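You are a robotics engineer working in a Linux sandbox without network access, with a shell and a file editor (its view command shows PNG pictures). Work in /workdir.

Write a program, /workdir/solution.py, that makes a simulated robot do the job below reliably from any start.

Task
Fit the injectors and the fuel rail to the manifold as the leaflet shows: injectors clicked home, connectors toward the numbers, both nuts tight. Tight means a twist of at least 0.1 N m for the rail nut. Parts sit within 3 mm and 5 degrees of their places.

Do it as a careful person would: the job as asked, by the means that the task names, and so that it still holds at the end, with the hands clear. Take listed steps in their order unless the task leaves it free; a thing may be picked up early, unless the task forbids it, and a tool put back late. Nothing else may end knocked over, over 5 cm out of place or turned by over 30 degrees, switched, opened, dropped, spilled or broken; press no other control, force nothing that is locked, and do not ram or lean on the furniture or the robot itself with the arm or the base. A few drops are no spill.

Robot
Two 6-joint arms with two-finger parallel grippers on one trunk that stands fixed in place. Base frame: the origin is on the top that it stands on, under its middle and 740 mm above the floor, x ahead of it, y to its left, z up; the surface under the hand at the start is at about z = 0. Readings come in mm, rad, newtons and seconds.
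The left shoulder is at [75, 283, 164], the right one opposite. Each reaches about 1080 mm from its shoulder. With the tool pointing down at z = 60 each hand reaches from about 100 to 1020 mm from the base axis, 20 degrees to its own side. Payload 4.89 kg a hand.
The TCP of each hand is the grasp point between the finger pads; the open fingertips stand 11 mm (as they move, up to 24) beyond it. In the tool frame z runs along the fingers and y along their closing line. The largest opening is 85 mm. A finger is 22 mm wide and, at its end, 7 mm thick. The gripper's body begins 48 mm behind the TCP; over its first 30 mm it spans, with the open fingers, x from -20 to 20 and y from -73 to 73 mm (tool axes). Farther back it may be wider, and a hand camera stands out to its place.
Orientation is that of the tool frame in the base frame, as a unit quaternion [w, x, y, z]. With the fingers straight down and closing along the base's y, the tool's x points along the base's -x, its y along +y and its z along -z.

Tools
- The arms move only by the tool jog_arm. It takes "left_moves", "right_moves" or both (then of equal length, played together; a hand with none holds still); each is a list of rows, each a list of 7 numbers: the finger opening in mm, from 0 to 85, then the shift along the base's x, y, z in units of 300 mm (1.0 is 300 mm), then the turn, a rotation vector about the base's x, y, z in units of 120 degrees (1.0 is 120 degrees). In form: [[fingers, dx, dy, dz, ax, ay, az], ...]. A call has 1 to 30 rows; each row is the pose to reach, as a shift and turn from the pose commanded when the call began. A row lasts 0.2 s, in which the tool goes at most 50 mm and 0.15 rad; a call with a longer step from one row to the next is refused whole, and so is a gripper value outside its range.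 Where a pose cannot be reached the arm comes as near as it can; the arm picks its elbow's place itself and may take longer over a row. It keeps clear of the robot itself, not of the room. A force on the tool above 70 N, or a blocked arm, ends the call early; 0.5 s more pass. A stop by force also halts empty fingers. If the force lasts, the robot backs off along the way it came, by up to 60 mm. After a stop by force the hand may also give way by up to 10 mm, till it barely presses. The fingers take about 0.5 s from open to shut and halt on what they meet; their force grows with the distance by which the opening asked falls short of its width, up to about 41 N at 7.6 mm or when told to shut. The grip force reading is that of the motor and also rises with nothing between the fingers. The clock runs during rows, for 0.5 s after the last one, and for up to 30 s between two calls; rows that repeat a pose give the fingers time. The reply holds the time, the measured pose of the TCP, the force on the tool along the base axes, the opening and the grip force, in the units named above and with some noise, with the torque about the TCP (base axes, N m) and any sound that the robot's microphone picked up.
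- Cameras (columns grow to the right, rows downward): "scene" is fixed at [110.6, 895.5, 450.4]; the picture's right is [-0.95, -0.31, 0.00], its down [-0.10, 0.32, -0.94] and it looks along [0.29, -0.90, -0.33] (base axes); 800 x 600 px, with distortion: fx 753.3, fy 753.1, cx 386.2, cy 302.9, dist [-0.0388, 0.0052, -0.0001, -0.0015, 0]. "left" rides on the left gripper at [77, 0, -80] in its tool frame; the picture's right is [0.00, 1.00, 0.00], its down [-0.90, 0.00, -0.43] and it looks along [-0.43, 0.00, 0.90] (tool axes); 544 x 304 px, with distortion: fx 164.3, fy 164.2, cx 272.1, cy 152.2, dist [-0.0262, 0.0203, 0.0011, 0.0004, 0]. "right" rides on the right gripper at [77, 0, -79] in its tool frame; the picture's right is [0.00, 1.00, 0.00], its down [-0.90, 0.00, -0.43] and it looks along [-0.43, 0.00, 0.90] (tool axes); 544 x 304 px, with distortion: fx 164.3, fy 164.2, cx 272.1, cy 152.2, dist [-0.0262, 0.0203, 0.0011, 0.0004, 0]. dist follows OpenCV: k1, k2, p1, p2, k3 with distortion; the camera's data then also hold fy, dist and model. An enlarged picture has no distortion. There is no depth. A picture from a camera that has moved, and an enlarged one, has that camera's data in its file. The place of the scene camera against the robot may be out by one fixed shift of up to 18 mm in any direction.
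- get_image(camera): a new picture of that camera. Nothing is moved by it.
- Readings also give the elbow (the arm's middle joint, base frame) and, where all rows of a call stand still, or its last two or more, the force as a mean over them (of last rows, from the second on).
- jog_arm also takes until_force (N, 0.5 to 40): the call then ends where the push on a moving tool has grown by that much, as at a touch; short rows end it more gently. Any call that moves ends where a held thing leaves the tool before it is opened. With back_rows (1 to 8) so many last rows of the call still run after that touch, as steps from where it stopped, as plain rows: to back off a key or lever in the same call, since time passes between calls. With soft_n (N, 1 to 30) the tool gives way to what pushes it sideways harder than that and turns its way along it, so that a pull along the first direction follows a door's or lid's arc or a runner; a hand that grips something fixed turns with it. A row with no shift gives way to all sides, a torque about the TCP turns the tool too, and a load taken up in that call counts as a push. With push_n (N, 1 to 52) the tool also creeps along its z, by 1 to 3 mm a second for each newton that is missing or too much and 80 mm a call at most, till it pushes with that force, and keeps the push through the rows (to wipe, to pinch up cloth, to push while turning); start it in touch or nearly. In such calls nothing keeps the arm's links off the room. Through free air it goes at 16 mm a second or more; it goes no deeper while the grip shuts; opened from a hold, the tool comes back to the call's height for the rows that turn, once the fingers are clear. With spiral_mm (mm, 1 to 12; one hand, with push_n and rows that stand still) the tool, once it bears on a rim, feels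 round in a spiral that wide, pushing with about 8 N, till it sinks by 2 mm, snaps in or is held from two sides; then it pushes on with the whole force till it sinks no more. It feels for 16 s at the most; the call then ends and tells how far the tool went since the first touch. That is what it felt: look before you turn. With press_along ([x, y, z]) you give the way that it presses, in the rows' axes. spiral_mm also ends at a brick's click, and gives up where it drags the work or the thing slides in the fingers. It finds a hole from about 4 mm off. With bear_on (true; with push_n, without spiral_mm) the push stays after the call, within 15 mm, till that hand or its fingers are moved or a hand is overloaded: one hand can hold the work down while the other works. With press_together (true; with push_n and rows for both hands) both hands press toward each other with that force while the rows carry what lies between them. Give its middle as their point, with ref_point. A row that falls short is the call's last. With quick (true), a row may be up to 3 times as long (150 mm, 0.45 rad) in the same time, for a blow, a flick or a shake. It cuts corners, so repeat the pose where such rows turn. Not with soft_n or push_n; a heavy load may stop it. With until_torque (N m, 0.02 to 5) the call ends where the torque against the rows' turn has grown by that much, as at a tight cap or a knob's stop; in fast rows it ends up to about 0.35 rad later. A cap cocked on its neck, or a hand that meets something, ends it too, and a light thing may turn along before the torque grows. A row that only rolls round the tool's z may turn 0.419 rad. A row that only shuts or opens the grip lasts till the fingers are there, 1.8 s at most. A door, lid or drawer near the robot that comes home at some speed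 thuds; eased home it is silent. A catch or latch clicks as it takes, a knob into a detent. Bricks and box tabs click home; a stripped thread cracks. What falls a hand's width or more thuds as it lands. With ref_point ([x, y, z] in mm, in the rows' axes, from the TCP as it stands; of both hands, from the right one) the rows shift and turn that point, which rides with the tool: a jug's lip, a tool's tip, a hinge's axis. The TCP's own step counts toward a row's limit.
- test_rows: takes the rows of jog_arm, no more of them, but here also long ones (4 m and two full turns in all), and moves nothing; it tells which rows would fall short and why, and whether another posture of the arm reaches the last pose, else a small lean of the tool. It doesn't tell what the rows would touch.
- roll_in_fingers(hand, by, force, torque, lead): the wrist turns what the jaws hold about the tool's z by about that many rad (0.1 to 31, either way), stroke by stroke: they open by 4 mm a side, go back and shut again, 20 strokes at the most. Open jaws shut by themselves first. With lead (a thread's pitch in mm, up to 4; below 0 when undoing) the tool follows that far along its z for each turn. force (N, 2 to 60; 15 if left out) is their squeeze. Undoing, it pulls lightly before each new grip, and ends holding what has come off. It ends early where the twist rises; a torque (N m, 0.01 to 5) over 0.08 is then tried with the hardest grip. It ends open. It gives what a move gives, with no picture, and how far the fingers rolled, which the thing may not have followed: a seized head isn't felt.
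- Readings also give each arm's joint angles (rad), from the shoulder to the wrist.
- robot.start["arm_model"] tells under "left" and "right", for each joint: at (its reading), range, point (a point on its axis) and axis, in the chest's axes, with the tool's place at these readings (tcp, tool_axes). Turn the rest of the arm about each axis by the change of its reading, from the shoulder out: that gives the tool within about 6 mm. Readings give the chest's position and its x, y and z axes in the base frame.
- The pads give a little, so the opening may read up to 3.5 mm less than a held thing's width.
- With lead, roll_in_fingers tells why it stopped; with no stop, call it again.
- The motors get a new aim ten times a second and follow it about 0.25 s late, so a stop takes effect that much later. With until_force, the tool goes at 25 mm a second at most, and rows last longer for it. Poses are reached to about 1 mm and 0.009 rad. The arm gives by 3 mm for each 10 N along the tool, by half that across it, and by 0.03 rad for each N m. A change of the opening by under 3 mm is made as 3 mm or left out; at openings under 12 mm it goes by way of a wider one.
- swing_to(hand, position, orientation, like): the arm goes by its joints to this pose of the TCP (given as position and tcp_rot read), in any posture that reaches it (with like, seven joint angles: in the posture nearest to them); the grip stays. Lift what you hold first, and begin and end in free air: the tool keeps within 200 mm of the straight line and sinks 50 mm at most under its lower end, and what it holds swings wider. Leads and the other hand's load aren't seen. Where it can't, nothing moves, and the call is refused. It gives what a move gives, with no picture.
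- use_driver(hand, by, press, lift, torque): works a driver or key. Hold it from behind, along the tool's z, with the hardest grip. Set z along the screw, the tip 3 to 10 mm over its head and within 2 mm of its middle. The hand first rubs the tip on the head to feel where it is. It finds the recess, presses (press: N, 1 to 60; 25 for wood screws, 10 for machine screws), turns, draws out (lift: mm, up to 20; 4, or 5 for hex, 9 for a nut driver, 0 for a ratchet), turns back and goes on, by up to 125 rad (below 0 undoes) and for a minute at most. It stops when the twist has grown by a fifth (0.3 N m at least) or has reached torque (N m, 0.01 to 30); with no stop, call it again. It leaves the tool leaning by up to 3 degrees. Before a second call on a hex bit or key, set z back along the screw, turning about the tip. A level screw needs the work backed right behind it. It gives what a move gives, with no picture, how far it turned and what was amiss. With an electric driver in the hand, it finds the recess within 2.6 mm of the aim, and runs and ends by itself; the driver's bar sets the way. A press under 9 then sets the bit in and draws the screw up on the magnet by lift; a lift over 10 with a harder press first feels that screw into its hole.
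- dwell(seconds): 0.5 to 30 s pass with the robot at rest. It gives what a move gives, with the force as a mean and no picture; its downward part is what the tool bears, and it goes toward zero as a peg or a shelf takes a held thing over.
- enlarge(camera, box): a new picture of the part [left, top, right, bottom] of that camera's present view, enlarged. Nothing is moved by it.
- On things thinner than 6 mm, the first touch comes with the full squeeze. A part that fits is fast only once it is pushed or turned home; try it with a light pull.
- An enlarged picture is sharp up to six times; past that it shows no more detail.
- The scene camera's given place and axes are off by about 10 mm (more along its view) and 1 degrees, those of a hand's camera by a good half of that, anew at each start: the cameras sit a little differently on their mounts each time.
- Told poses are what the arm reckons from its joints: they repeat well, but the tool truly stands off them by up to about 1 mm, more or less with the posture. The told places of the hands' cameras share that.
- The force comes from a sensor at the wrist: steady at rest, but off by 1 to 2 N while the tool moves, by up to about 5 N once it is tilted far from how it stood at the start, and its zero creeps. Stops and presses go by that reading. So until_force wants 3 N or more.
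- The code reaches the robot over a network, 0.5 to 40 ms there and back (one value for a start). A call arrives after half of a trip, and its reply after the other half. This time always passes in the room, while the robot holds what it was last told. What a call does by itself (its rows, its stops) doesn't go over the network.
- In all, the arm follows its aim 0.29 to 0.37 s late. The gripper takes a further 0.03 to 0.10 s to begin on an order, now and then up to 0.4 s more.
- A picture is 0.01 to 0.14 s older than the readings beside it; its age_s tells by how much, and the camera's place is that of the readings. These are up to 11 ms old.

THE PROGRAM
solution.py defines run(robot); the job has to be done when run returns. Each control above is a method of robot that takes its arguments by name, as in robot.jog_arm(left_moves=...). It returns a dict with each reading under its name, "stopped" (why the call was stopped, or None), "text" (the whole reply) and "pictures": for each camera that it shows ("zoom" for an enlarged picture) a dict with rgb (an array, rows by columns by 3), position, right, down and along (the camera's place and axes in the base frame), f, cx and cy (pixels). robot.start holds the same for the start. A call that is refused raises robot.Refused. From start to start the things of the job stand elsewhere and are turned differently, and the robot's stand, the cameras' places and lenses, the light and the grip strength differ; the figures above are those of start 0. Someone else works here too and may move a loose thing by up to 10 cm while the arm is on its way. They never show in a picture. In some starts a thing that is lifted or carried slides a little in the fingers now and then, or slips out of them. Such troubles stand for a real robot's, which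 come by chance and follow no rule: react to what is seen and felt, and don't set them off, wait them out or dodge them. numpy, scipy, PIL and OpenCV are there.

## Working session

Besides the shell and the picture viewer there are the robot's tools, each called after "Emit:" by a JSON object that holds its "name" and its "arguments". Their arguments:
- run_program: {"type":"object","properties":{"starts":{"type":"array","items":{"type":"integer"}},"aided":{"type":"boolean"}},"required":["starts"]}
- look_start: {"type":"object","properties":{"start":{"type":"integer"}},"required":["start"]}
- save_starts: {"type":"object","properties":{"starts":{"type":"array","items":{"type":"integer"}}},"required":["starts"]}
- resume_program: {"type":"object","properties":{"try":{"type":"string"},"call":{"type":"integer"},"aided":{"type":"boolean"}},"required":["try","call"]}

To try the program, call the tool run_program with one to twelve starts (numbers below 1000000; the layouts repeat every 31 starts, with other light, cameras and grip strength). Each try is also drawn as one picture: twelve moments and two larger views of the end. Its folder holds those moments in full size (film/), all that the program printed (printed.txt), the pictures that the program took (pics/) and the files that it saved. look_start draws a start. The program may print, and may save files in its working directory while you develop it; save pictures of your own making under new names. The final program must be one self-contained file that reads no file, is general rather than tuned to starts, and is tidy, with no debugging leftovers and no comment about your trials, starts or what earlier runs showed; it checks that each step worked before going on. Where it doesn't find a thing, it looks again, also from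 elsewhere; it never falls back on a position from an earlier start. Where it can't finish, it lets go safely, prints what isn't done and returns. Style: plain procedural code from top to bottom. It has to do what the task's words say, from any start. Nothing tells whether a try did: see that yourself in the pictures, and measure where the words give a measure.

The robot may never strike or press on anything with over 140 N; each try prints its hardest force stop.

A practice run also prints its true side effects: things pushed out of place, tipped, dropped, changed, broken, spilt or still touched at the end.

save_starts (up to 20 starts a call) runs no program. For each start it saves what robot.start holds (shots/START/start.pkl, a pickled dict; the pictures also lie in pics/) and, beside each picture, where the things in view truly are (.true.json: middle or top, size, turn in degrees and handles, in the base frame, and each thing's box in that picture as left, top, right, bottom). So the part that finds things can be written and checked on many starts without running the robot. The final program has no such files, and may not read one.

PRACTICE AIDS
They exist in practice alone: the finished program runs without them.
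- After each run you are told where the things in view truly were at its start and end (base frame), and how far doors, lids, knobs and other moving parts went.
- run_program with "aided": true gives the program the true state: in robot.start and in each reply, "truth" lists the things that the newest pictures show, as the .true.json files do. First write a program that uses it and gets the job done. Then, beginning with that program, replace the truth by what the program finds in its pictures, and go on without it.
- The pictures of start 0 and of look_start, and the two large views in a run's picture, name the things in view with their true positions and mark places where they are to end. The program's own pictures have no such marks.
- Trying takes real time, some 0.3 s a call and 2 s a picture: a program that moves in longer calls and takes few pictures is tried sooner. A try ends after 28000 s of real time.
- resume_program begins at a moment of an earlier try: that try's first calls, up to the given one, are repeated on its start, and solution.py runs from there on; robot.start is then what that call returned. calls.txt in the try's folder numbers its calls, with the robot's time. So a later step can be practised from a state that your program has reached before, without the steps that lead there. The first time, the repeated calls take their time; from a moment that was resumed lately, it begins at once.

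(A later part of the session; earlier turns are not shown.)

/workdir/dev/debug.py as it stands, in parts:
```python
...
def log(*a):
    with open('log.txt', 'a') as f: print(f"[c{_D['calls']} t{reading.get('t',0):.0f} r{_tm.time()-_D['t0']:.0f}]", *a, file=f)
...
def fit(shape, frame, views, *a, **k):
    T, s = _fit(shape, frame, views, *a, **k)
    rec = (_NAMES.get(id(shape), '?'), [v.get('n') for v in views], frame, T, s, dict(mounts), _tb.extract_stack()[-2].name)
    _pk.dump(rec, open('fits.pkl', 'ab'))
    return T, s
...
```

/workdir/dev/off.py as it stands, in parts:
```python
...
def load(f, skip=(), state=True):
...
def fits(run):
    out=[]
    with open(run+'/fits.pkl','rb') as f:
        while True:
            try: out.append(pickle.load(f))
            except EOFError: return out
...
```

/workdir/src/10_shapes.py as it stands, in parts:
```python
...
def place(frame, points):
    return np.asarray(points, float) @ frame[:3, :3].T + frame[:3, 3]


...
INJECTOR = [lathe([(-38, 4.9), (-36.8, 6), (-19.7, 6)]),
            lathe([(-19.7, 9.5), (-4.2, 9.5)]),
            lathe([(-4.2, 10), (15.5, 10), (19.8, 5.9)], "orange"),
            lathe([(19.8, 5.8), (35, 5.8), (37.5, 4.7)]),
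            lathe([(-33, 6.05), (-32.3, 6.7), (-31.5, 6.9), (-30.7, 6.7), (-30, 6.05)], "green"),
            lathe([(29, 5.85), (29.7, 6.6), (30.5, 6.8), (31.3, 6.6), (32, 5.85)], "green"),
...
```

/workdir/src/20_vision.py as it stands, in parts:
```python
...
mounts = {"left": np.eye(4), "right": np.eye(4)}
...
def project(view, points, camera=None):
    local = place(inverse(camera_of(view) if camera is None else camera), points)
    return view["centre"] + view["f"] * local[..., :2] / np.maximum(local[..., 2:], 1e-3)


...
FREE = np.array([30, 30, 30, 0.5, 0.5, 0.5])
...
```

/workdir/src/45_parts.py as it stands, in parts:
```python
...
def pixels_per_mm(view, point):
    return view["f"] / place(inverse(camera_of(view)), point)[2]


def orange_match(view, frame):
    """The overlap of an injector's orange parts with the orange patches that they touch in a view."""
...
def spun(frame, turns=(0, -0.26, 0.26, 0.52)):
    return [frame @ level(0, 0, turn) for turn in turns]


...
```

```bash
cd /workdir; cat > dev/lg.sh <<'E'
#!/bin/bash
# lg.sh RUN from to [width] : compact log
cat /workdir/runs/$1*/log.txt | grep -v "until_force': 8} |  | \[\]" | grep -v "   off " | awk -F'[c ]' -v a=$2 -v b=$3 '/^\[c/ && $2>=a && $2<=b' | sed "s/stopped in row \([0-9]*\) ([a-z]* hand): /row\1 /; s/the force on the tool changed by as much as[^|]*/FORCE /; s/'press_along': \[0.0, 0.0, -1.0\]//; s/ r[0-9]*\]/]/; s/  */ /g" | cut -c1-${4:-190}
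E
chmod +x dev/lg.sh; grep -A12 "survey" runs/022_start10/log.txt | head -13 | cut -c1-140; dev/lg.sh 022_start10 50 300
```

```text
[c52 t97 r105] survey 
   mast [0. 0. 0. 0. 0. 0.]  
   manifold [335.43 129.97   0.     0.     0.    -0.07]  
   leaflet [561.54 101.84   0.     0.     0.    -5.62]  
   rack [334.12 419.36   0.     0.     0.    89.89]  
   loose rail [ 256.81 -224.23    0.      0.      0.    126.71] T-me [1.1 0.7 0. ] yaw 37.0 tilt 0/0 
   loose injector 0 [285.39 141.86  12.67  75.27  52.74  43.09] T-me [2.4 1.  2.3] yaw 160.0 tilt 77/89 
   loose injector 1 [456.75 416.54  13.03  33.39 101.27  97.77] T-me [-0.7  1.7 -3.2] yaw 138.0 tilt 90/89 
   loose injector 2 [489.3  244.42  13.15  22.24 107.68 107.5 ] T-me [-2.3  3.1 -3.3] yaw 151.0 tilt 90/88 
   loose injector 3 [231.35 547.13  12.86  72.29  60.61  53.91] T-me [-1.2  1.1 -3.2] yaw 74.0 tilt 90/90 
   loose nut 4 [ 574.7 -211.8    0.     0.     0.     0. ] T-me [1.3 1.8 0. ] yaw -138.0 tilt 0/0 
   loose nut 5 [133.01   1.36   0.     0.     0.     0.  ] T-me [-0.   0.6  0. ] yaw 21.0 tilt 0/0
[c57 t117 r120] confirm [288.86 141.76  14.49  62.35  50.65  57.45] 0.73 0.68 [ 0.   -0.04  0.02  0.09  0.01  0.15] T-me [-0.   0.6  0.1] ya
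[c52 t97] survey 
[c57 t117] confirm [288.86 141.76 14.49 62.35 50.65 57.45] 0.73 0.68 [ 0. -0.04 0.02 0.09 0.01 0.15] T-me [-0. 0.6 0.1] yaw 160.0 tilt 77/76
[c59 t119] confirm [288.85 141.64 14.06 67.04 47.03 63.76] 0.69 0.64 [-0.08 -0.42 -0.08 0.51 -0.09 7.94] T-me [ 0.2 0.6 -0.4] yaw 160.0 tilt 77/77
[c59 t119] grip left -0.7 0.4 [ 0.85 16.18 -13.19 81.4 77.22 -64.47] 32
[c67 t132] measured [-0.53 1.56 -0.7 1.1 0.27 -3.19] 0.66 T-me [ 0.8 -0.4 -0.7] yaw 169.0 tilt 63/64
[c67 t132] room [0.33]
[c70 t138] both [1.8, -1.9, -1.3] [-0.7, 1.5, 1.5] 19.7 18.8
[c74 t152] TROUBLE injector 1 the left hand finds no place to look from
[c75 t152] jog_arm right {'until_force': 25} | | [] [335.8, 243.3, 186.5] F [0.2, 0.0, -1.0] M [0.01, 0.03, -0.01] op 19.7 44.8
[c76 t156] TROUBLE injector 1 the left hand finds no place to look from
[c77 t156] jog_arm right {'until_force': 25} | | [] [335.5, 243.3, 185.8] F [0.1, -0.3, -1.1] M [0.06, 0.02, -0.02] op 19.7 43.8
[c78 t161] TROUBLE injector 1 the left hand finds no place to look from
[c79 t161] jog_arm right {'until_force': 25} | | [] [335.6, 243.2, 186.0] F [0.7, -0.1, -0.4] M [0.02, 0.09, -0.03] op 19.7 44.1
[c81 t172] jog_arm right {'until_force': 5} | row16 FORCE | [] [412.9, -259.7, 27.6] F [1.2, 0.1, 0.5] M [-0.05, -0.01, -0.07] op 19.7 43.8
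[c107 t231] confirm [486.68 247.66 9.71 23.4 109.45 107.23] 0.8 0.78 [-0.01 0.07 0.01 0.01 -0. 0.63] T-me [ 0.4 -0.1 -0. ] yaw 151.0 tilt 90/90
[c109 t234] confirm [486.73 247.73 9.82 23.58 109.4 107.4 ] 0.46 0.02 [-0.02 0.11 0.09 -0.06 -0.01 0.19] T-me [ 32.3 -51.2 -0.1] yaw 150.0 tilt 90/90
[c109 t234] TROUBLE injector 1 the part has moved
[c113 t239] confirm [456.22 418.05 9.99 30.38 102.34 97.09] 0.82 0.85 [ 0.01 0.06 0. -0.07 -0. 2.7 ] T-me [-0.1 0.3 0.1] yaw 138.0 tilt 90/90
[c115 t241] confirm [456.41 417.98 9.51 34.17 102.75 98.98] 0.75 0.68 [-0.12 -0.51 0.07 0.5 -0.13 3.53] T-me [-0.3 0.3 0.2] yaw 138.0 tilt 90/90
[c115 t241] grip left -0.7 0.2 [ -1.6 16.57 -17. 65.2 71.79 -65.21] 32
[c123 t256] measured [-0.13 1.31 -0.69 0.45 -0.15 0.66] 0.68 T-me [ 0.6 0.2 -0.4] yaw 173.0 tilt 63/63
[c123 t256] room [5.14]
[c126 t262] both [1.1, -1.2, -1.7] [0.1, 0.8, 0.6] 19.7 18.8
[c130 t276] TROUBLE injector 1 the left hand finds no place to look from
[c131 t276] jog_arm right {'until_force': 25} | | [] [335.7, 243.3, 186.1] F [0.4, 0.4, -0.3] M [-0.04, 0.05, -0.01] op 19.7 43.9
[c132 t282] TROUBLE injector 1 the left hand finds no place to look from
[c133 t282] jog_arm right {'until_force': 25} | | [] [336.6, 243.4, 186.0] F [0.6, -0.1, -0.6] M [0.04, 0.09, -0.02] op 19.7 43.8
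[c135 t293] jog_arm right {'until_force': 5} | row16 FORCE | [] [526.1, -315.4, 26.9] F [0.1, 0.1, -1.5] M [0.02, 0.05, -0.01] op 19.7 44.4
[c142 t308] confirm [ 391.77 -258.03 9.64 -62.11 73.31 -64.02] 0.74 0.79 [-0.02 0.04 -0.02 -0.08 -0.02 0.74] T-me [0.3 9. 8.4] yaw -91.0 tilt 90/89
[c144 t310] confirm [ 391.8 -258.16 9.62 -60.28 74.88 -61.05] 0.65 0.54 [ 0.13 0.01 0.03 -0.67 -0.26 3.26] T-me [0.3 9. 8.8] yaw -91.0 tilt 90/90
[c144 t310] grip right -0.7 0.2 [ -3.37 -16.3 -17.02 -60.56 74.37 60.62] 32
[c152 t325] measured [ 0.47 0.28 0.06 0.11 -0.21 23.15] 0.49 T-me [-10.9 0.3 8.3] yaw -40.0 tilt 63/63
[c152 t325] measured anew [ 0.46 0.28 0.02 0.06 -0.42 26.56] 0.5 T-me [-10.8 0.1 8.6] yaw -40.0 tilt 63/63
[c152 t325] room [5.81]
[c154 t329] jog_arm left {'until_force': 8} | row9 FORCE | [] [346.3, 106.7, 215.6] F [0.2, -1.0, 1.4] M [0.33, -0.18, 0.05] op 31.9 0.1
[c154 t332] TROUBLE injector 1 the left hand stopped short: row9 FORCE 
[c155 t332] jog_arm left {'until_force': 25} | | [] [370.8, 154.6, 242.6] F [-0.9, -0.8, 2.1] M [0.34, -0.26, 0.11] op 31.9 0.0
[c160 t339] measured [-0.02 -0.08 0.49 1.41 -0.12 22.38] 0.57 T-me [-13.1 2.5 5.4] yaw -59.0 tilt 62/61
[c160 t339] measured anew [-0.07 -0.14 0.41 1.31 0.14 3.46] 0.59 T-me [-12.9 3.7 3.4] yaw -59.0 tilt 62/62
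[c160 t339] room [5.76]
[c163 t347] both [3.7, -2.4, 7.7] [-4.2, 1.4, -7.1] 19.7 18.3
[c171 t367] measured [ -3.15 -1.12 -1.7 0.14 -1.65 -25.2 ] 0.66 T-me [13.3 -1.4 -0.4] yaw 105.0 tilt 2/1
[c171 t367] measured anew [ -3.28 -1.16 -1.83 0.18 -1.75 -28.64] 0.65 T-me [13. -1.8 -0.2] yaw 105.0 tilt 2/1
[c173 t371] jog_arm left {'until_force': 6} | row10 FORCE | [] [331.0, 241.5, 99.2] F [0.6, 0.2, 1.3] M [-0.04, 0.07, -0.01] op 19.1 43.8
[c173 t374] touch [ 0.07 0.06 1.8 -0.17 -0.02 0.02]
[c175 t374] measured [ -0.13 -0.41 -0.47 0.5 -0.59 -24.52] 0.65 T-me [11.7 1.8 -0.4] yaw 133.0 tilt 1/1
[c175 t374] TROUBLE injector 1 the injector has turned in the hand
[c176 t374] jog_arm left {'until_force': 25} | | [] [330.2, 241.6, 144.2] F [0.5, 0.2, 0.1] M [-0.05, 0.08, -0.02] op 19.1 43.5
[c178 t382] jog_arm left {'until_force': 5} | row14 FORCE | [] [510.1, 402.9, 36.2] F [0.2, -0.4, 2.6] M [0.35, -0.08, 0.08] op 19.1 43.9
[c180 t387] TROUBLE injector 1 the injector can't be passed on as it is held
[c185 t399] confirm [505.31 376.51 20.23 -59.77 -30.26 -36.52] 0.76 0.72 [ 0.05 -0.03 0.04 0.01 0.02 0.67] T-me [ -5.2 4.1 -10.9] yaw -174.0 tilt 66/66
[c187 t402] confirm [505.44 376.59 20.4 -59.89 -29.71 -35.79] 0.7 0.59 [0.19 0.02 0.13 0.03 0.09 0.87] T-me [ -5.5 4. -11. ] yaw -174.0 tilt 66/66
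[c187 t402] grip left -0.7 1.3 [ 11.9 -11.27 -14.09 -111.8 44.52 93.69] 32
[c196 t418] measured [ 0.66 0.14 -0.09 -0.28 0.02 -1.57] 0.53 T-me [10.9 -2.3 -8.1] yaw 41.0 tilt 46/46
[c196 t418] measured anew [ 0.66 0.14 -0.09 -0.28 0.02 -1.57] 0.53 T-me [10.9 -2.3 -8.1] yaw 41.0 tilt 46/46
[c196 t418] room [2.28]
[c198 t421] jog_arm right {'until_force': 8} | row9 FORCE | [] [341.8, -102.7, 223.7] F [0.6, -1.2, -0.8] M [0.05, -0.02, -0.05] op 31.9 0.1
[c198 t424] TROUBLE injector 1 the right hand stopped short: row9 FORCE 
[c199 t424] jog_arm right {'until_force': 25} | | [] [361.3, -140.7, 265.3] F [-0.4, -0.6, -2.4] M [0.22, 0.0, -0.09] op 31.9 0.0
[c204 t430] measured [ 0.19 0.31 -0.09 -0.07 -0.21 21.08] 0.56 T-me [10.6 0.4 -6.1] yaw 43.0 tilt 46/46
[c204 t430] measured anew [ 0.06 0.41 0.06 0.1 -0.01 -1.5 ] 0.54 T-me [10.5 -1.4 -7.9] yaw 43.0 tilt 46/46
[c204 t430] room [2.46]
[c206 t433] jog_arm right {'until_force': 8} | row9 FORCE | [] [343.4, -101.1, 223.2] F [0.7, -1.7, -1.7] M [0.21, 0.0, -0.08] op 31.9 0.3
[c206 t436] TROUBLE injector 1 the right hand stopped short: row9 FORCE 
[c207 t436] jog_arm right {'until_force': 25} | | [] [364.1, -139.1, 264.1] F [0.7, -0.6, -1.7] M [0.16, 0.09, 0.01] op 31.9 0.0
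[c212 t442] measured [-0.07 -0.18 -0.07 -0.48 -0.48 24.85] 0.57 T-me [10.8 0.7 -5.5] yaw 44.0 tilt 46/46
[c212 t442] measured anew [-0.08 -0.21 -0.06 -0.53 -0.45 25.93] 0.57 T-me [10.7 0.8 -5.4] yaw 44.0 tilt 46/46
[c212 t442] room [2.38]
[c214 t446] jog_arm right {'until_force': 8} | row9 FORCE | [] [342.4, -101.2, 223.3] F [-0.1, -1.0, -1.9] M [0.22, 0.04, -0.08] op 31.9 0.1
[c214 t448] TROUBLE injector 1 the right hand stopped short: row9 FORCE 
[c215 t448] jog_arm right {'until_force': 25} | | [] [362.8, -139.3, 265.2] F [-0.1, -1.0, -1.3] M [0.16, -0.01, -0.08] op 31.9 0.1
[c218 t454] jog_arm left {'until_force': 5} | row11 FORCE | [] [220.3, 30.6, 41.5] F [0.4, -0.2, 0.9] M [-0.02, -0.01, -0.02] op 18.8 43.9
[c225 t468] any pose [217.25 33.64 20.09 26.26 61.82 -38.99] 0.07 0.87 T-me [-0.4 0.3 0.3] yaw 45.0 tilt 66/66
[c225 t468] confirm [217.26 33.6 20.16 26.54 61.63 -38.49] 0.86 0.86 [-0.05 -0.02 0.06 -0. -0.03 0.56] T-me [-0.4 0.3 0.2] yaw 45.0 tilt 66/66
[c227 t472] confirm [217.24 33.55 20.15 26.66 61.55 -38.26] 0.8 0.73 [ 0.02 -0.05 0.02 -0.01 -0.01 0.26] T-me [-0.4 0.3 0.2] yaw 45.0 tilt 66/66
[c227 t472] grip left -0.7 0.4 [-15.15 0.48 -10.14 1.83 114.34 -1.18] 32
[c233 t482] jog_arm left {'until_force': 5} | row16 FORCE | [] [183.6, 66.7, 39.5] F [0.6, 0.5, 0.7] M [-0.09, 0.01, 0.05] op 18.8 43.7
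[c235 t488] TROUBLE injector 1 the injector can't be passed on as it is held
[c239 t493] any pose [178.84 71.6 20.05 25.05 62.38 -40.33] 0.06 0.9 T-me [0.2 0.5 0.3] yaw 45.0 tilt 66/66
[c239 t493] confirm [178.86 71.59 20.13 25. 62.38 -40.36] 0.9 0.91 [-0.07 0.01 0.06 -0.02 -0.02 -0.04] T-me [0.2 0.5 0.2] yaw 45.0 tilt 66/66
[c241 t498] confirm [178.8 71.53 20.17 25.05 62.37 -40.38] 0.82 0.7 [-0.03 -0.09 0.02 0.05 0.01 0.01] T-me [0.2 0.6 0.2] yaw 45.0 tilt 66/66
[c241 t498] grip left -0.7 0.4 [-15.16 -0.24 -10.13 -0.9 114.38 0.58] 32
[c250 t512] measured [-0.48 -0.34 -0.37 -0.29 0.42 1.42] 0.72 T-me [-0.1 -0.4 -0.8] yaw 30.0 tilt 46/47
[c250 t512] room [-0.04]
[c253 t518] both [-0.8, -3.1, -0.1] [0.8, 2.0, -0.3] 19.7 18.8
[c258 t532] TROUBLE injector 1 the left hand finds no place to look from
[c260 t539] jog_arm right {'until_force': 5} | row16 FORCE | [] [325.8, -323.9, 26.1] F [3.0, 0.5, 1.9] M [0.19, 0.09, -0.24] op 19.7 43.7
```

```bash
cd /workdir && echo S6; dev/lg.sh 022_start6 260 460 150 | grep -v roll_in | grep -E "TROUBLE|grip|confirm|nut |seated|until_force': 25"; echo S9; grep -n "rail" runs/022_start9/log.txt | cut -c1-100| head; awk -F'[c ]' '$2>=200 && $2<=275' runs/022_start9/log.txt | cut -c1-200 | grep -v "until_force': 8" | head -40
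```

```text
S6
[c264 t516] seated True [-0.26 0.33 -0.81 -0.08 0.11 -0.03] 0.89 T-me [-1. 1. 0.8] yaw -90.0 tilt 0/0
[c269 t529] confirm [ 353.51 -414.53 -0. -0. 0. 7.12] 0.89 0.89 [-0. 0. -0. -0. 0. -0.] T-me [ 0.3 -0.4 0. ] yaw -83.0 tilt 0/0
[c271 t531] confirm [ 353.53 -414.51 -0. -0. 0. 7.17] 0.88 0.83 [ 0.02 0.02 -0. -0. 0. 0.05] T-me [ 0.3 -0.4 0. ] yaw -83.0 tilt 0/0
[c271 t531] grip right -0.7 0.7 [ 0. -0. 35.17 -127.28 127.28 0. ] 40
[c286 t554] seated [-1. -0.16 0.39 0.03 1.4 -0.32] 0.82 T-me [-0.1 0.4 0.1] yaw -90.0 tilt 1/1
[c292 t570] confirm [ 204.61 -333.54 0. -0. -0. -17.72] 0.85 0.89 [-0. 0. 0. -0. -0. -0.] T-me [-0.6 -0.5 -0. ] yaw -168.0 tilt 0/0
[c295 t580] confirm [ 204.58 -333.54 0. -0. -0. -17.62] 0.87 0.9 [-0.03 -0. 0. -0. -0. 0.1 ] T-me [-0.6 -0.5 -0. ] yaw -168.0 tilt 0/0
[c295 t580] grip left -2.2 1.5 [ -2.5 4.34 27.62 83.64 144.86 -10.51] 28
[c299 t588] TROUBLE starting nut 1 no clear way for the right arm
[c299 t588] TROUBLE starting nut 1 no clear way for the right arm
[c299 t588] TROUBLE starting nut 1 no clear way for the right arm
[c326 t639] confirm [ 390.33 -300.12 0. 0. -0. 14.87] 0.9 0.97 [-0. 0. 0. 0. -0. 0.] T-me [-0.3 0.1 -0. ] yaw -135.0 tilt 0/0
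[c328 t642] confirm [ 390.34 -300.18 0. 0. -0. 14.91] 0.97 0.99 [-0. -0.06 0. 0. -0. 0.04] T-me [-0.3 0.2 -0. ] yaw -135.0 tilt 0/0
[c328 t642] grip right -0.7 0.2 [ 0. 0. 28.25 -0. -180. 0. ] 28
[c342 t662] seated [ 0.03 -0.34 -0.05 -0.01 -0. -0.47] 0.92 T-me [-0.5 0.5 0.4] yaw -31.0 tilt 0/0
[c348 t680] confirm [ 166.11 -375.61 0. -0. 0. 43.12] 0.87 0.94 [0. 0. 0. 0. 0. 0.] T-me [-0.1 -0.4 -0. ] yaw -107.0 tilt 0/0
[c351 t692] confirm [ 166.09 -375.6 0. -0. 0. 43.24] 0.91 0.82 [-0.01 0.02 0. -0. 0. 0.12] T-me [-0.1 -0.4 -0. ] yaw -107.0 tilt 0/0
[c351 t692] grip left 0.1 3.1 [ 10.67 0. 27.52 -174.4 0. 44.53] 28
[c355 t699] TROUBLE starting nut 2 no clear way for the right arm
[c355 t699] TROUBLE starting nut 2 no clear way for the right arm
[c355 t699] TROUBLE starting nut 2 no clear way for the right arm
[c369 t741] TROUBLE starting nut 2 no nut is found
[c394 t803] confirm [ 270.36 -339.68 -0. -0. 0. -15.3 ] 0.85 0.89 [ 0. 0. 0. -0. 0. 0.] T-me [-0.4 -0.3 0. ] yaw -105.0 tilt 0/0
[c398 t818] confirm [ 270.25 -339.82 -0. 0. -0. -15.32] 0.93 0.97 [-0.07 -0.16 0. 0. -0. -0.03] T-me [-0.2 -0.2 0. ] yaw -105.0 tilt 0/0
[c398 t818] grip right -0.7 0.8 [ 5.01 -0. 27.62 -0. -165.68 -0. ] 28
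[c412 t839] seated [-0.45 0.03 0.05 -0. -0.01 0.2 ] 0.98 T-me [-0. 0.2 0.2] yaw -150.0 tilt 0/0
[c415 t846] nut False [-0.09 -0. 7.58 -0. -0.01 -0.57] 0.9 T-me [-0.4 0.2 0.4] yaw -31.0 tilt 0/0
[c421 t917] nut False [ -0.02 -0.03 3.21 -0. -0. -21.18] 0.9 T-me [-0.4 0.3 0.8] yaw 9.0 tilt 0/0
[c428 t991] nut False [-0.02 -0.01 -0.32 0. 0. 38.54] 0.91 T-me [-0.4 0.2 0.3] yaw 9.0 tilt 0/0
[c435 t1022] nut True [-0.02 -0.03 -0.32 0. 0. 40.05] 0.88 T-me [-0.4 0.3 0.3] yaw -50.0 tilt 0/0
[c438 t1030] nut False [-0.09 0.02 7.8 -0. -0. -0.43] 0.94 T-me [-0.1 0.6 0.2] yaw -150.0 tilt 0/0
[c444 t1100] nut False [-0.09 -0.02 4.12 0. -0. -0.87] 0.97 T-me [-0.1 0.7 -0.1] yaw -90.0 tilt 0/0
[c451 t1175] nut False [-0.01 0.04 0.15 -0. 0. -1.43] 0.96 T-me [-0.2 0.6 -0.2] yaw -91.0 tilt 0/0
[c458 t1235] nut True [ -0.04 0.02 0.15 -0. 0. -18.89] 0.91 T-me [-0.2 0.6 -0.2] yaw -169.0 tilt 0/0
S9
6:   loose rail [ 261.65 -268.31    0.      0.      0.    136.5 ] T-me [ 0.9 -0.4  0. ] yaw 47.0 til
101:[c214 t419 r430] TROUBLE the rail the right hand stopped short: None
104:[c215 t420 r431] TROUBLE the rail the right hand stopped short: None
107:[c216 t421 r432] TROUBLE the rail the right hand stopped short: None
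110:[c230 t458 r473] TROUBLE the rail no rail is found
[c200 t378 r393] seated True [-0.39 -0.1  -0.21 -0.11  0.09  0.1 ] 0.88 T-me [-0.4 -0.6  0.2] yaw -90.0 tilt 0/0
[c205 t390 r407] any pose [ 260.72 -267.75   -0.93    2.01   -0.28  136.8 ] 0.71 0.79 T-me [ 1.5 -0.7  0.5] yaw 47.0 tilt 0/2
[c205 t390 r407] confirm [ 260.49 -267.54   -1.12    2.61   -0.55  136.78] 0.79 0.91 [ 0.3   0.   -0.21 -0.03 -0.51 -0.01] T-me [ 1.6 -0.8  0.5] yaw 47.0 tilt 0/2
[c209 t406 r417] confirm [ 260.65 -267.47   -0.82    2.99   -0.76  136.77] 0.81 0.79 [-0.06 -0.16  0.31 -0.04 -0.34 -0.01] T-me [ 1.4 -0.8  0.1] yaw 47.0 tilt 0/2
[c209 t406 r417] grip left 0.1 1.1 [   0.      0.06   35.17  127.13 -127.13    0.34] 40
[c214 t413 r430]    jog_arm right {} |  | ['right hand out of reach, approached as far as the arm can: row 22 (row 22: the arm would meet the other arm; short by 21.0 mm and 0.122 rad)'] [394.6, -496.
[c214 t419 r430]    off right [ 6.94 23.12 10.56  4.83 -3.84 -6.1 ] F [-0.2, -0.4, -0.8]
[c214 t419 r430] TROUBLE the rail the right hand stopped short: None
[c215 t419 r431]    jog_arm right {} |  | ['right hand out of reach, approached as far as the arm can: row 1 (row 1: the arm would meet the other arm; short by 24.0 mm and 0.14 rad)'] [394.7, -496.4, 
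[c215 t420 r431]    off right [ 6.86 23.19 10.56  4.93 -3.88 -6.1 ] F [0.2, -0.1, -0.9]
[c215 t420 r431] TROUBLE the rail the right hand stopped short: None
[c216 t420 r432]    jog_arm right {} |  | ['right hand out of reach, approached as far as the arm can: row 1 (row 1: the arm would meet the other arm; short by 24.0 mm and 0.14 rad)'] [394.7, -496.4, 
[c216 t421 r432]    off right [ 6.86 23.19 10.56  4.93 -3.88 -6.1 ] F [-0.1, -0.4, -0.8]
[c216 t421 r432] TROUBLE the rail the right hand stopped short: None
[c218 t423 r438]    jog_arm left {'until_force': 5} | stopped in row 16 (left hand): the force on the tool changed by as much as  | [] [349.7, -339.4, 34.2] F [0.4, 0.3, -1.5] M [-0.06, 0.06, 0.0] op 
[c218 t427 r438]    off left [ 0.32 -0.49 -4.13  0.    0.   -0.18] F [0.4, 0.3, -1.5]
[c230 t458 r473] TROUBLE the rail no rail is found
[c253 t514 r518] confirm [ 349.68 -339.5     0.     -0.     -0.    135.02] 0.88 0.88 [-0.  0.  0. -0. -0. -0.] T-me [ 0.3  0.6 -0. ] yaw 45.0 tilt 0/0
[c255 t516 r521] confirm [ 349.7  -339.45    0.     -0.     -0.    135.  ] 0.86 0.8 [ 0.02 -0.05  0.    0.   -0.   -0.02] T-me [ 0.3  0.6 -0. ] yaw 45.0 tilt 0/0
[c255 t516 r521] grip right -0.7 0.4 [  -0.     -0.     35.17 -127.28 -127.28   -0.  ] 40
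[c263 t532 r537] measured [ 0.16 -0.23  0.34 -0.41 -1.01 -0.32] 0.74 T-me [ 0.5 -0.  -0.3] yaw -90.0 tilt 0/1
[c265 t533 r541]    jog_arm right {'until_force': 6} | stopped in row 11 (right hand): the force on the tool changed by as much as | [] [285.1, 29.5, 132.4] F [0.1, -0.2, -2.4] M [0.04, 0.01, -0.05] o
[c265 t536 r541]    off right [-0.31 -0.5  -7.13 -0.16 -0.06 -0.12] F [0.1, -0.2, -2.4]
[c265 t536 r541] touch [-0.27 -0.39  1.13 -0.06 -0.16  0.12]
[c266 t536 r544]    jog_arm right {'push_n': 15, 'press_along': [0.0, 0.0, -1.0], 'soft_n': 3} |  | [] [285.1, 29.9, 131.2] F [-1.5, -2.2, 14.1] M [-0.25, 0.04, -0.16] op 18.8 50.8
[c266 t538 r544]    off right [ 0.39  0.02  1.2  -1.13 -0.16  0.32] F [-1.5, -2.2, 14.1]
[c266 t538 r544] pressed [ 0.42 -0.09 -0.06 -0.22 -1.29 -0.2 ]
[c267 t540 r545]    off right [ 0.   0.  -6.5  0.   0.   0. ] F [0.1, -0.1, -0.5]
[c270 t541 r547] seated [ 0.35  0.52  0.15  0.31 -1.24 -0.05] 0.85 T-me [ 0.8 -0.7 -0.5] yaw -90.0 tilt 1/1
[c275 t552 r559] any pose [201.32  69.93   0.62  -1.16   1.82   6.93] 0.77 0.8 T-me [ 0.5 -0.1 -0.6] yaw 97.0 tilt 0/2
[c275 t552 r559] confirm [201.54  70.08  -0.    -0.     0.     7.84] 0.77 0.99 [ 0.   -0.    0.   -0.    0.    0.11] T-me [ 0.5 -0.1  0. ] yaw 97.0 tilt 0/0
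```

```bash
cd /workdir && cat > dev/t19.py <<'E'
# spin ambiguity: merit of right vs best wrong spin, on recorded measure / inspect views
exec(open('/workdir/dev/off.py').read())
def covered(view, frame):
    drawn = np.zeros(view["size"][::-1], np.uint8)
    for part in INJECTOR:
        if part["cue"] == "orange":
            pixels = project(view, place(frame, part["points"])).clip(-1e4, 1e4).round().astype(np.int32)
            cv2.fillConvexPoly(drawn, cv2.convexHull(pixels), 1)
    _, labels = cv2.connectedComponents((view["maps"]["orange"][..., 0] > 0.5).astype(np.uint8))
    p = np.isin(labels, labels[(drawn > 0) & (labels > 0)])
    return (p & drawn).sum() / max(p.sum(), 1)
for run in [r for a in sys.argv[1:] for r in sorted(glob.glob('runs/'+a+'*'))]:
    done=set()
    for f in fits(run)[::-1]:
        if f[0]!='INJECTOR' or len(f[1])!=2 or tuple(f[1]) in done: continue
        done.add(tuple(f[1]))
        zs=[pickle.load(open(f'{run}/v{n:03d}.pkl','rb')) for n in f[1]]
        who=[w for w in zs[0]['who'] if w in('measure','inspect')]
        if not who: continue
        vs=[load(f'{run}/v{n:03d}.pkl','loose' if who[0]=='inspect' else ()) for n in f[1]]; mounts.update(f[5])
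        T=[np.array(t['centre']) for t in zs[1]['truth'] if 'injector' in t['name']]
        scale=max(pixels_per_mm(v,f[3][:3,3]) for v in vs); reaches=np.maximum(np.array([3,2,1.2,.7,.5])*scale,2).round()
        R=[]
        for g in spun(f[3],np.arange(8)*np.pi/4):
            fr,s=fit(INJECTOR,g,vs,FREE/4,reaches); e=min(np.linalg.norm(place(fr,(7,0,0))-t) for t in T)
            R.append((s+3*np.mean([orange_match(v,fr) for v in vs]),s,np.mean([orange_match(v,fr) for v in vs]),min(covered(v,fr) for v in vs),e))
        R=np.array(R); good=R[R[:,4]<2.6]; bad=R[R[:,4]>4]
        print(run[-7:],f[1],who[0][:4],good[good[:,0].argmax()] if len(good) else None, bad[bad[:,0].argmax()] if len(bad) else None)
E
time python3 dev/t19.py 022_start10 022_start6
```

```text
start10 [72, 73] meas [2.67 0.7  0.66 0.89 0.86] [ 1.84  0.56  0.43  0.63 13.24]
start10 [69, 70] insp [3.34 0.9  0.81 1.   0.59] [ 2.8   0.75  0.68  0.81 13.58]
start10 [66, 67] insp [3.09 0.86 0.74 1.   0.57] [ 2.7   0.74  0.65  0.86 13.55]
start10 [64, 65] meas None [1.78 0.27 0.5  0.9  5.6 ]
start10 [62, 63] meas None [1.7  0.22 0.49 0.86 4.95]
start10 [60, 61] meas None [1.6  0.22 0.46 0.8  4.85]
start10 [57, 58] insp [3.27 0.92 0.78 1.   0.45] [ 2.71  0.79  0.64  0.81 13.61]
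start10 [55, 56] meas [2.1  0.71 0.46 0.72 1.44] [2.12 0.74 0.46 0.93 8.66]
start10 [53, 54] meas None [1.26 0.25 0.33 0.15 7.22]
start10 [51, 52] meas None [ 1.04  0.19  0.28  0.51 12.07]
start10 [49, 50] meas None [ 1.07  0.18  0.3   0.46 12.37]
start10 [46, 47] insp [3.32 0.84 0.83 0.98 2.44] [ 3.24  0.82  0.8   0.78 14.3 ]
start10 [44, 45] meas [1.88 0.54 0.44 0.8  2.4 ] [1.7  0.55 0.38 0.61 8.07]
start10 [41, 42] insp [3.07 0.82 0.75 0.98 0.32] [2.94 0.81 0.71 0.84 5.12]
start10 [38, 39] insp [2.93 0.8  0.71 0.98 0.38] [2.78 0.78 0.67 0.89 4.45]
start10 [28, 29] meas [2.11 0.56 0.52 0.83 1.97] [1.95 0.57 0.46 0.61 7.47]
start10 [25, 26] insp [3.18 0.73 0.82 0.94 0.62] [3.15 0.73 0.81 0.94 4.89]
_start6 [81, 82] meas None [1.69 0.5  0.4  0.68 7.7 ]
_start6 [79, 80] meas None [1.89 0.62 0.42 0.75 8.41]
_start6 [77, 78] meas [2.22 0.51 0.57 0.84 1.67] [ 1.63  0.46  0.39  0.59 14.21]
_start6 [74, 75] insp [3.61 0.88 0.91 0.99 0.64] [ 3.39  0.83  0.85  0.91 14.14]
_start6 [64, 65] meas [3.25 0.72 0.84 0.99 0.67] [2.26 0.57 0.56 0.68 6.58]
_start6 [61, 62] insp [3.56 0.88 0.89 0.99 1.48] [3.42 0.84 0.86 0.92 4.9 ]
_start6 [57, 58] meas None [ 1.37  0.65  0.24  0.   12.35]
_start6 [55, 56] meas [1.88 0.61 0.43 0.82 1.95] [ 1.41  0.62  0.26  0.71 13.8 ]
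_start6 [53, 54] meas [1.95 0.62 0.44 0.86 2.38] [ 1.71  0.62  0.36  0.6  12.11]
_start6 [50, 51] insp [3.58 0.8  0.93 0.97 0.84] [3.39 0.78 0.87 0.93 5.5 ]
_start6 [46, 47] meas [1.77 0.54 0.41 0.83 2.4 ] [ 1.39  0.59  0.27  0.   14.49]
_start6 [44, 45] meas [2.3  0.76 0.51 0.96 1.11] [ 1.38  0.67  0.24  0.   11.17]
_start6 [42, 43] meas [3.35 0.81 0.85 0.95 0.47] [2.4  0.63 0.59 0.7  5.34]
_start6 [39, 40] insp [3.47 0.8  0.89 0.97 0.57] [3.19 0.77 0.8  0.86 4.98]
_start6 [36, 37] insp [3.26 0.76 0.83 0.96 0.07] [3.07 0.7  0.79 0.94 4.79]
_start6 [32, 33] meas [1.77 0.57 0.4  0.75 2.48] [ 1.31  0.55  0.25  0.   14.4 ]
_start6 [30, 31] meas [1.85 0.62 0.41 0.78 2.31] [ 1.41  0.65  0.25  0.   14.18]
_start6 [28, 29] meas [3.3  0.73 0.86 0.99 0.29] [2.26 0.56 0.57 0.69 6.21]
_start6 [25, 26] insp [3.59 0.79 0.93 0.96 0.66] [3.46 0.76 0.9  0.97 5.36]
real	0m39.048s
user	0m38.904s
sys	0m0.477s
```

```bash
cd /workdir && for k in 3 4 5 6 7 8 9; do echo "== $k: $(grep -h "heard: snap" runs/022_start$k/log.txt | grep -o "push_n': [0-9]*\|until_force': [0-9]*" | tr -d "\n" | sed "s/push_n'://g")  grip $(grep -h "heard: snap" runs/022_start$k/log.txt | awk '{print $NF}' | head -1) $(grep -c eased runs/022_start$k/log.txt) eased"; grep -E "pressed False|REFUSED|heard: [^s]|out of reach" runs/022_start$k/log.txt | cut -c1-250; done; grep -h "heard" runs/02[12]*/log.txt | grep -o "heard: [a-z ]*" | sort | uniq -c
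```

```text
== 3:  38 38 28 28  grip 41.3 0 eased
== 4:  38 18 28 38  grip 40.5 2 eased
== 5:  28 38 28 38  grip 45.3 0 eased
== 6:  38 38 38 38  grip 38.3 0 eased
== 7:  38 18 38 28  grip 41.4 1 eased
== 8:  28 38 28 38  grip 39.0 3 eased
[c184 t341 r357]    jog_arm right {} | stopped in row 18 (right hand): the held thing left the tool; the commanded | ['heard: thud'] [333.1, -74.7, 147.0] F [-0.4, 0.8, -0.5] M [-0.1, -0.06, 0.01] op 0.0 30.7
== 9:  28 18 38 28  grip 50.8 0 eased
[c173 t333 r347]    jog_arm right {'until_force': 8} |  | ["right hand out of reach, approached as far as the arm can: row 11 (row 11: the arm would meet the robot's body; short by 7.0 mm and 0.0 rad)"] [259.3, 460.6, 33.8] F [0.1, -0.2, 0.4] M [0.02
[c214 t413 r430]    jog_arm right {} |  | ['right hand out of reach, approached as far as the arm can: row 22 (row 22: the arm would meet the other arm; short by 21.0 mm and 0.122 rad)'] [394.6, -496.4, 470.8] F [-0.2, -0.4, -0.8] M [0.03, -0.04, -0.
[c215 t419 r431]    jog_arm right {} |  | ['right hand out of reach, approached as far as the arm can: row 1 (row 1: the arm would meet the other arm; short by 24.0 mm and 0.14 rad)'] [394.7, -496.4, 470.8] F [0.2, -0.1, -0.9] M [-0.01, 0.01, -0.03] 
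[c216 t420 r432]    jog_arm right {} |  | ['right hand out of reach, approached as far as the arm can: row 1 (row 1: the arm would meet the other arm; short by 24.0 mm and 0.14 rad)'] [394.7, -496.4, 470.8] F [-0.1, -0.4, -0.8] M [0.03, -0.03, -0.03]
     36 heard: snap
      4 heard: thud
```

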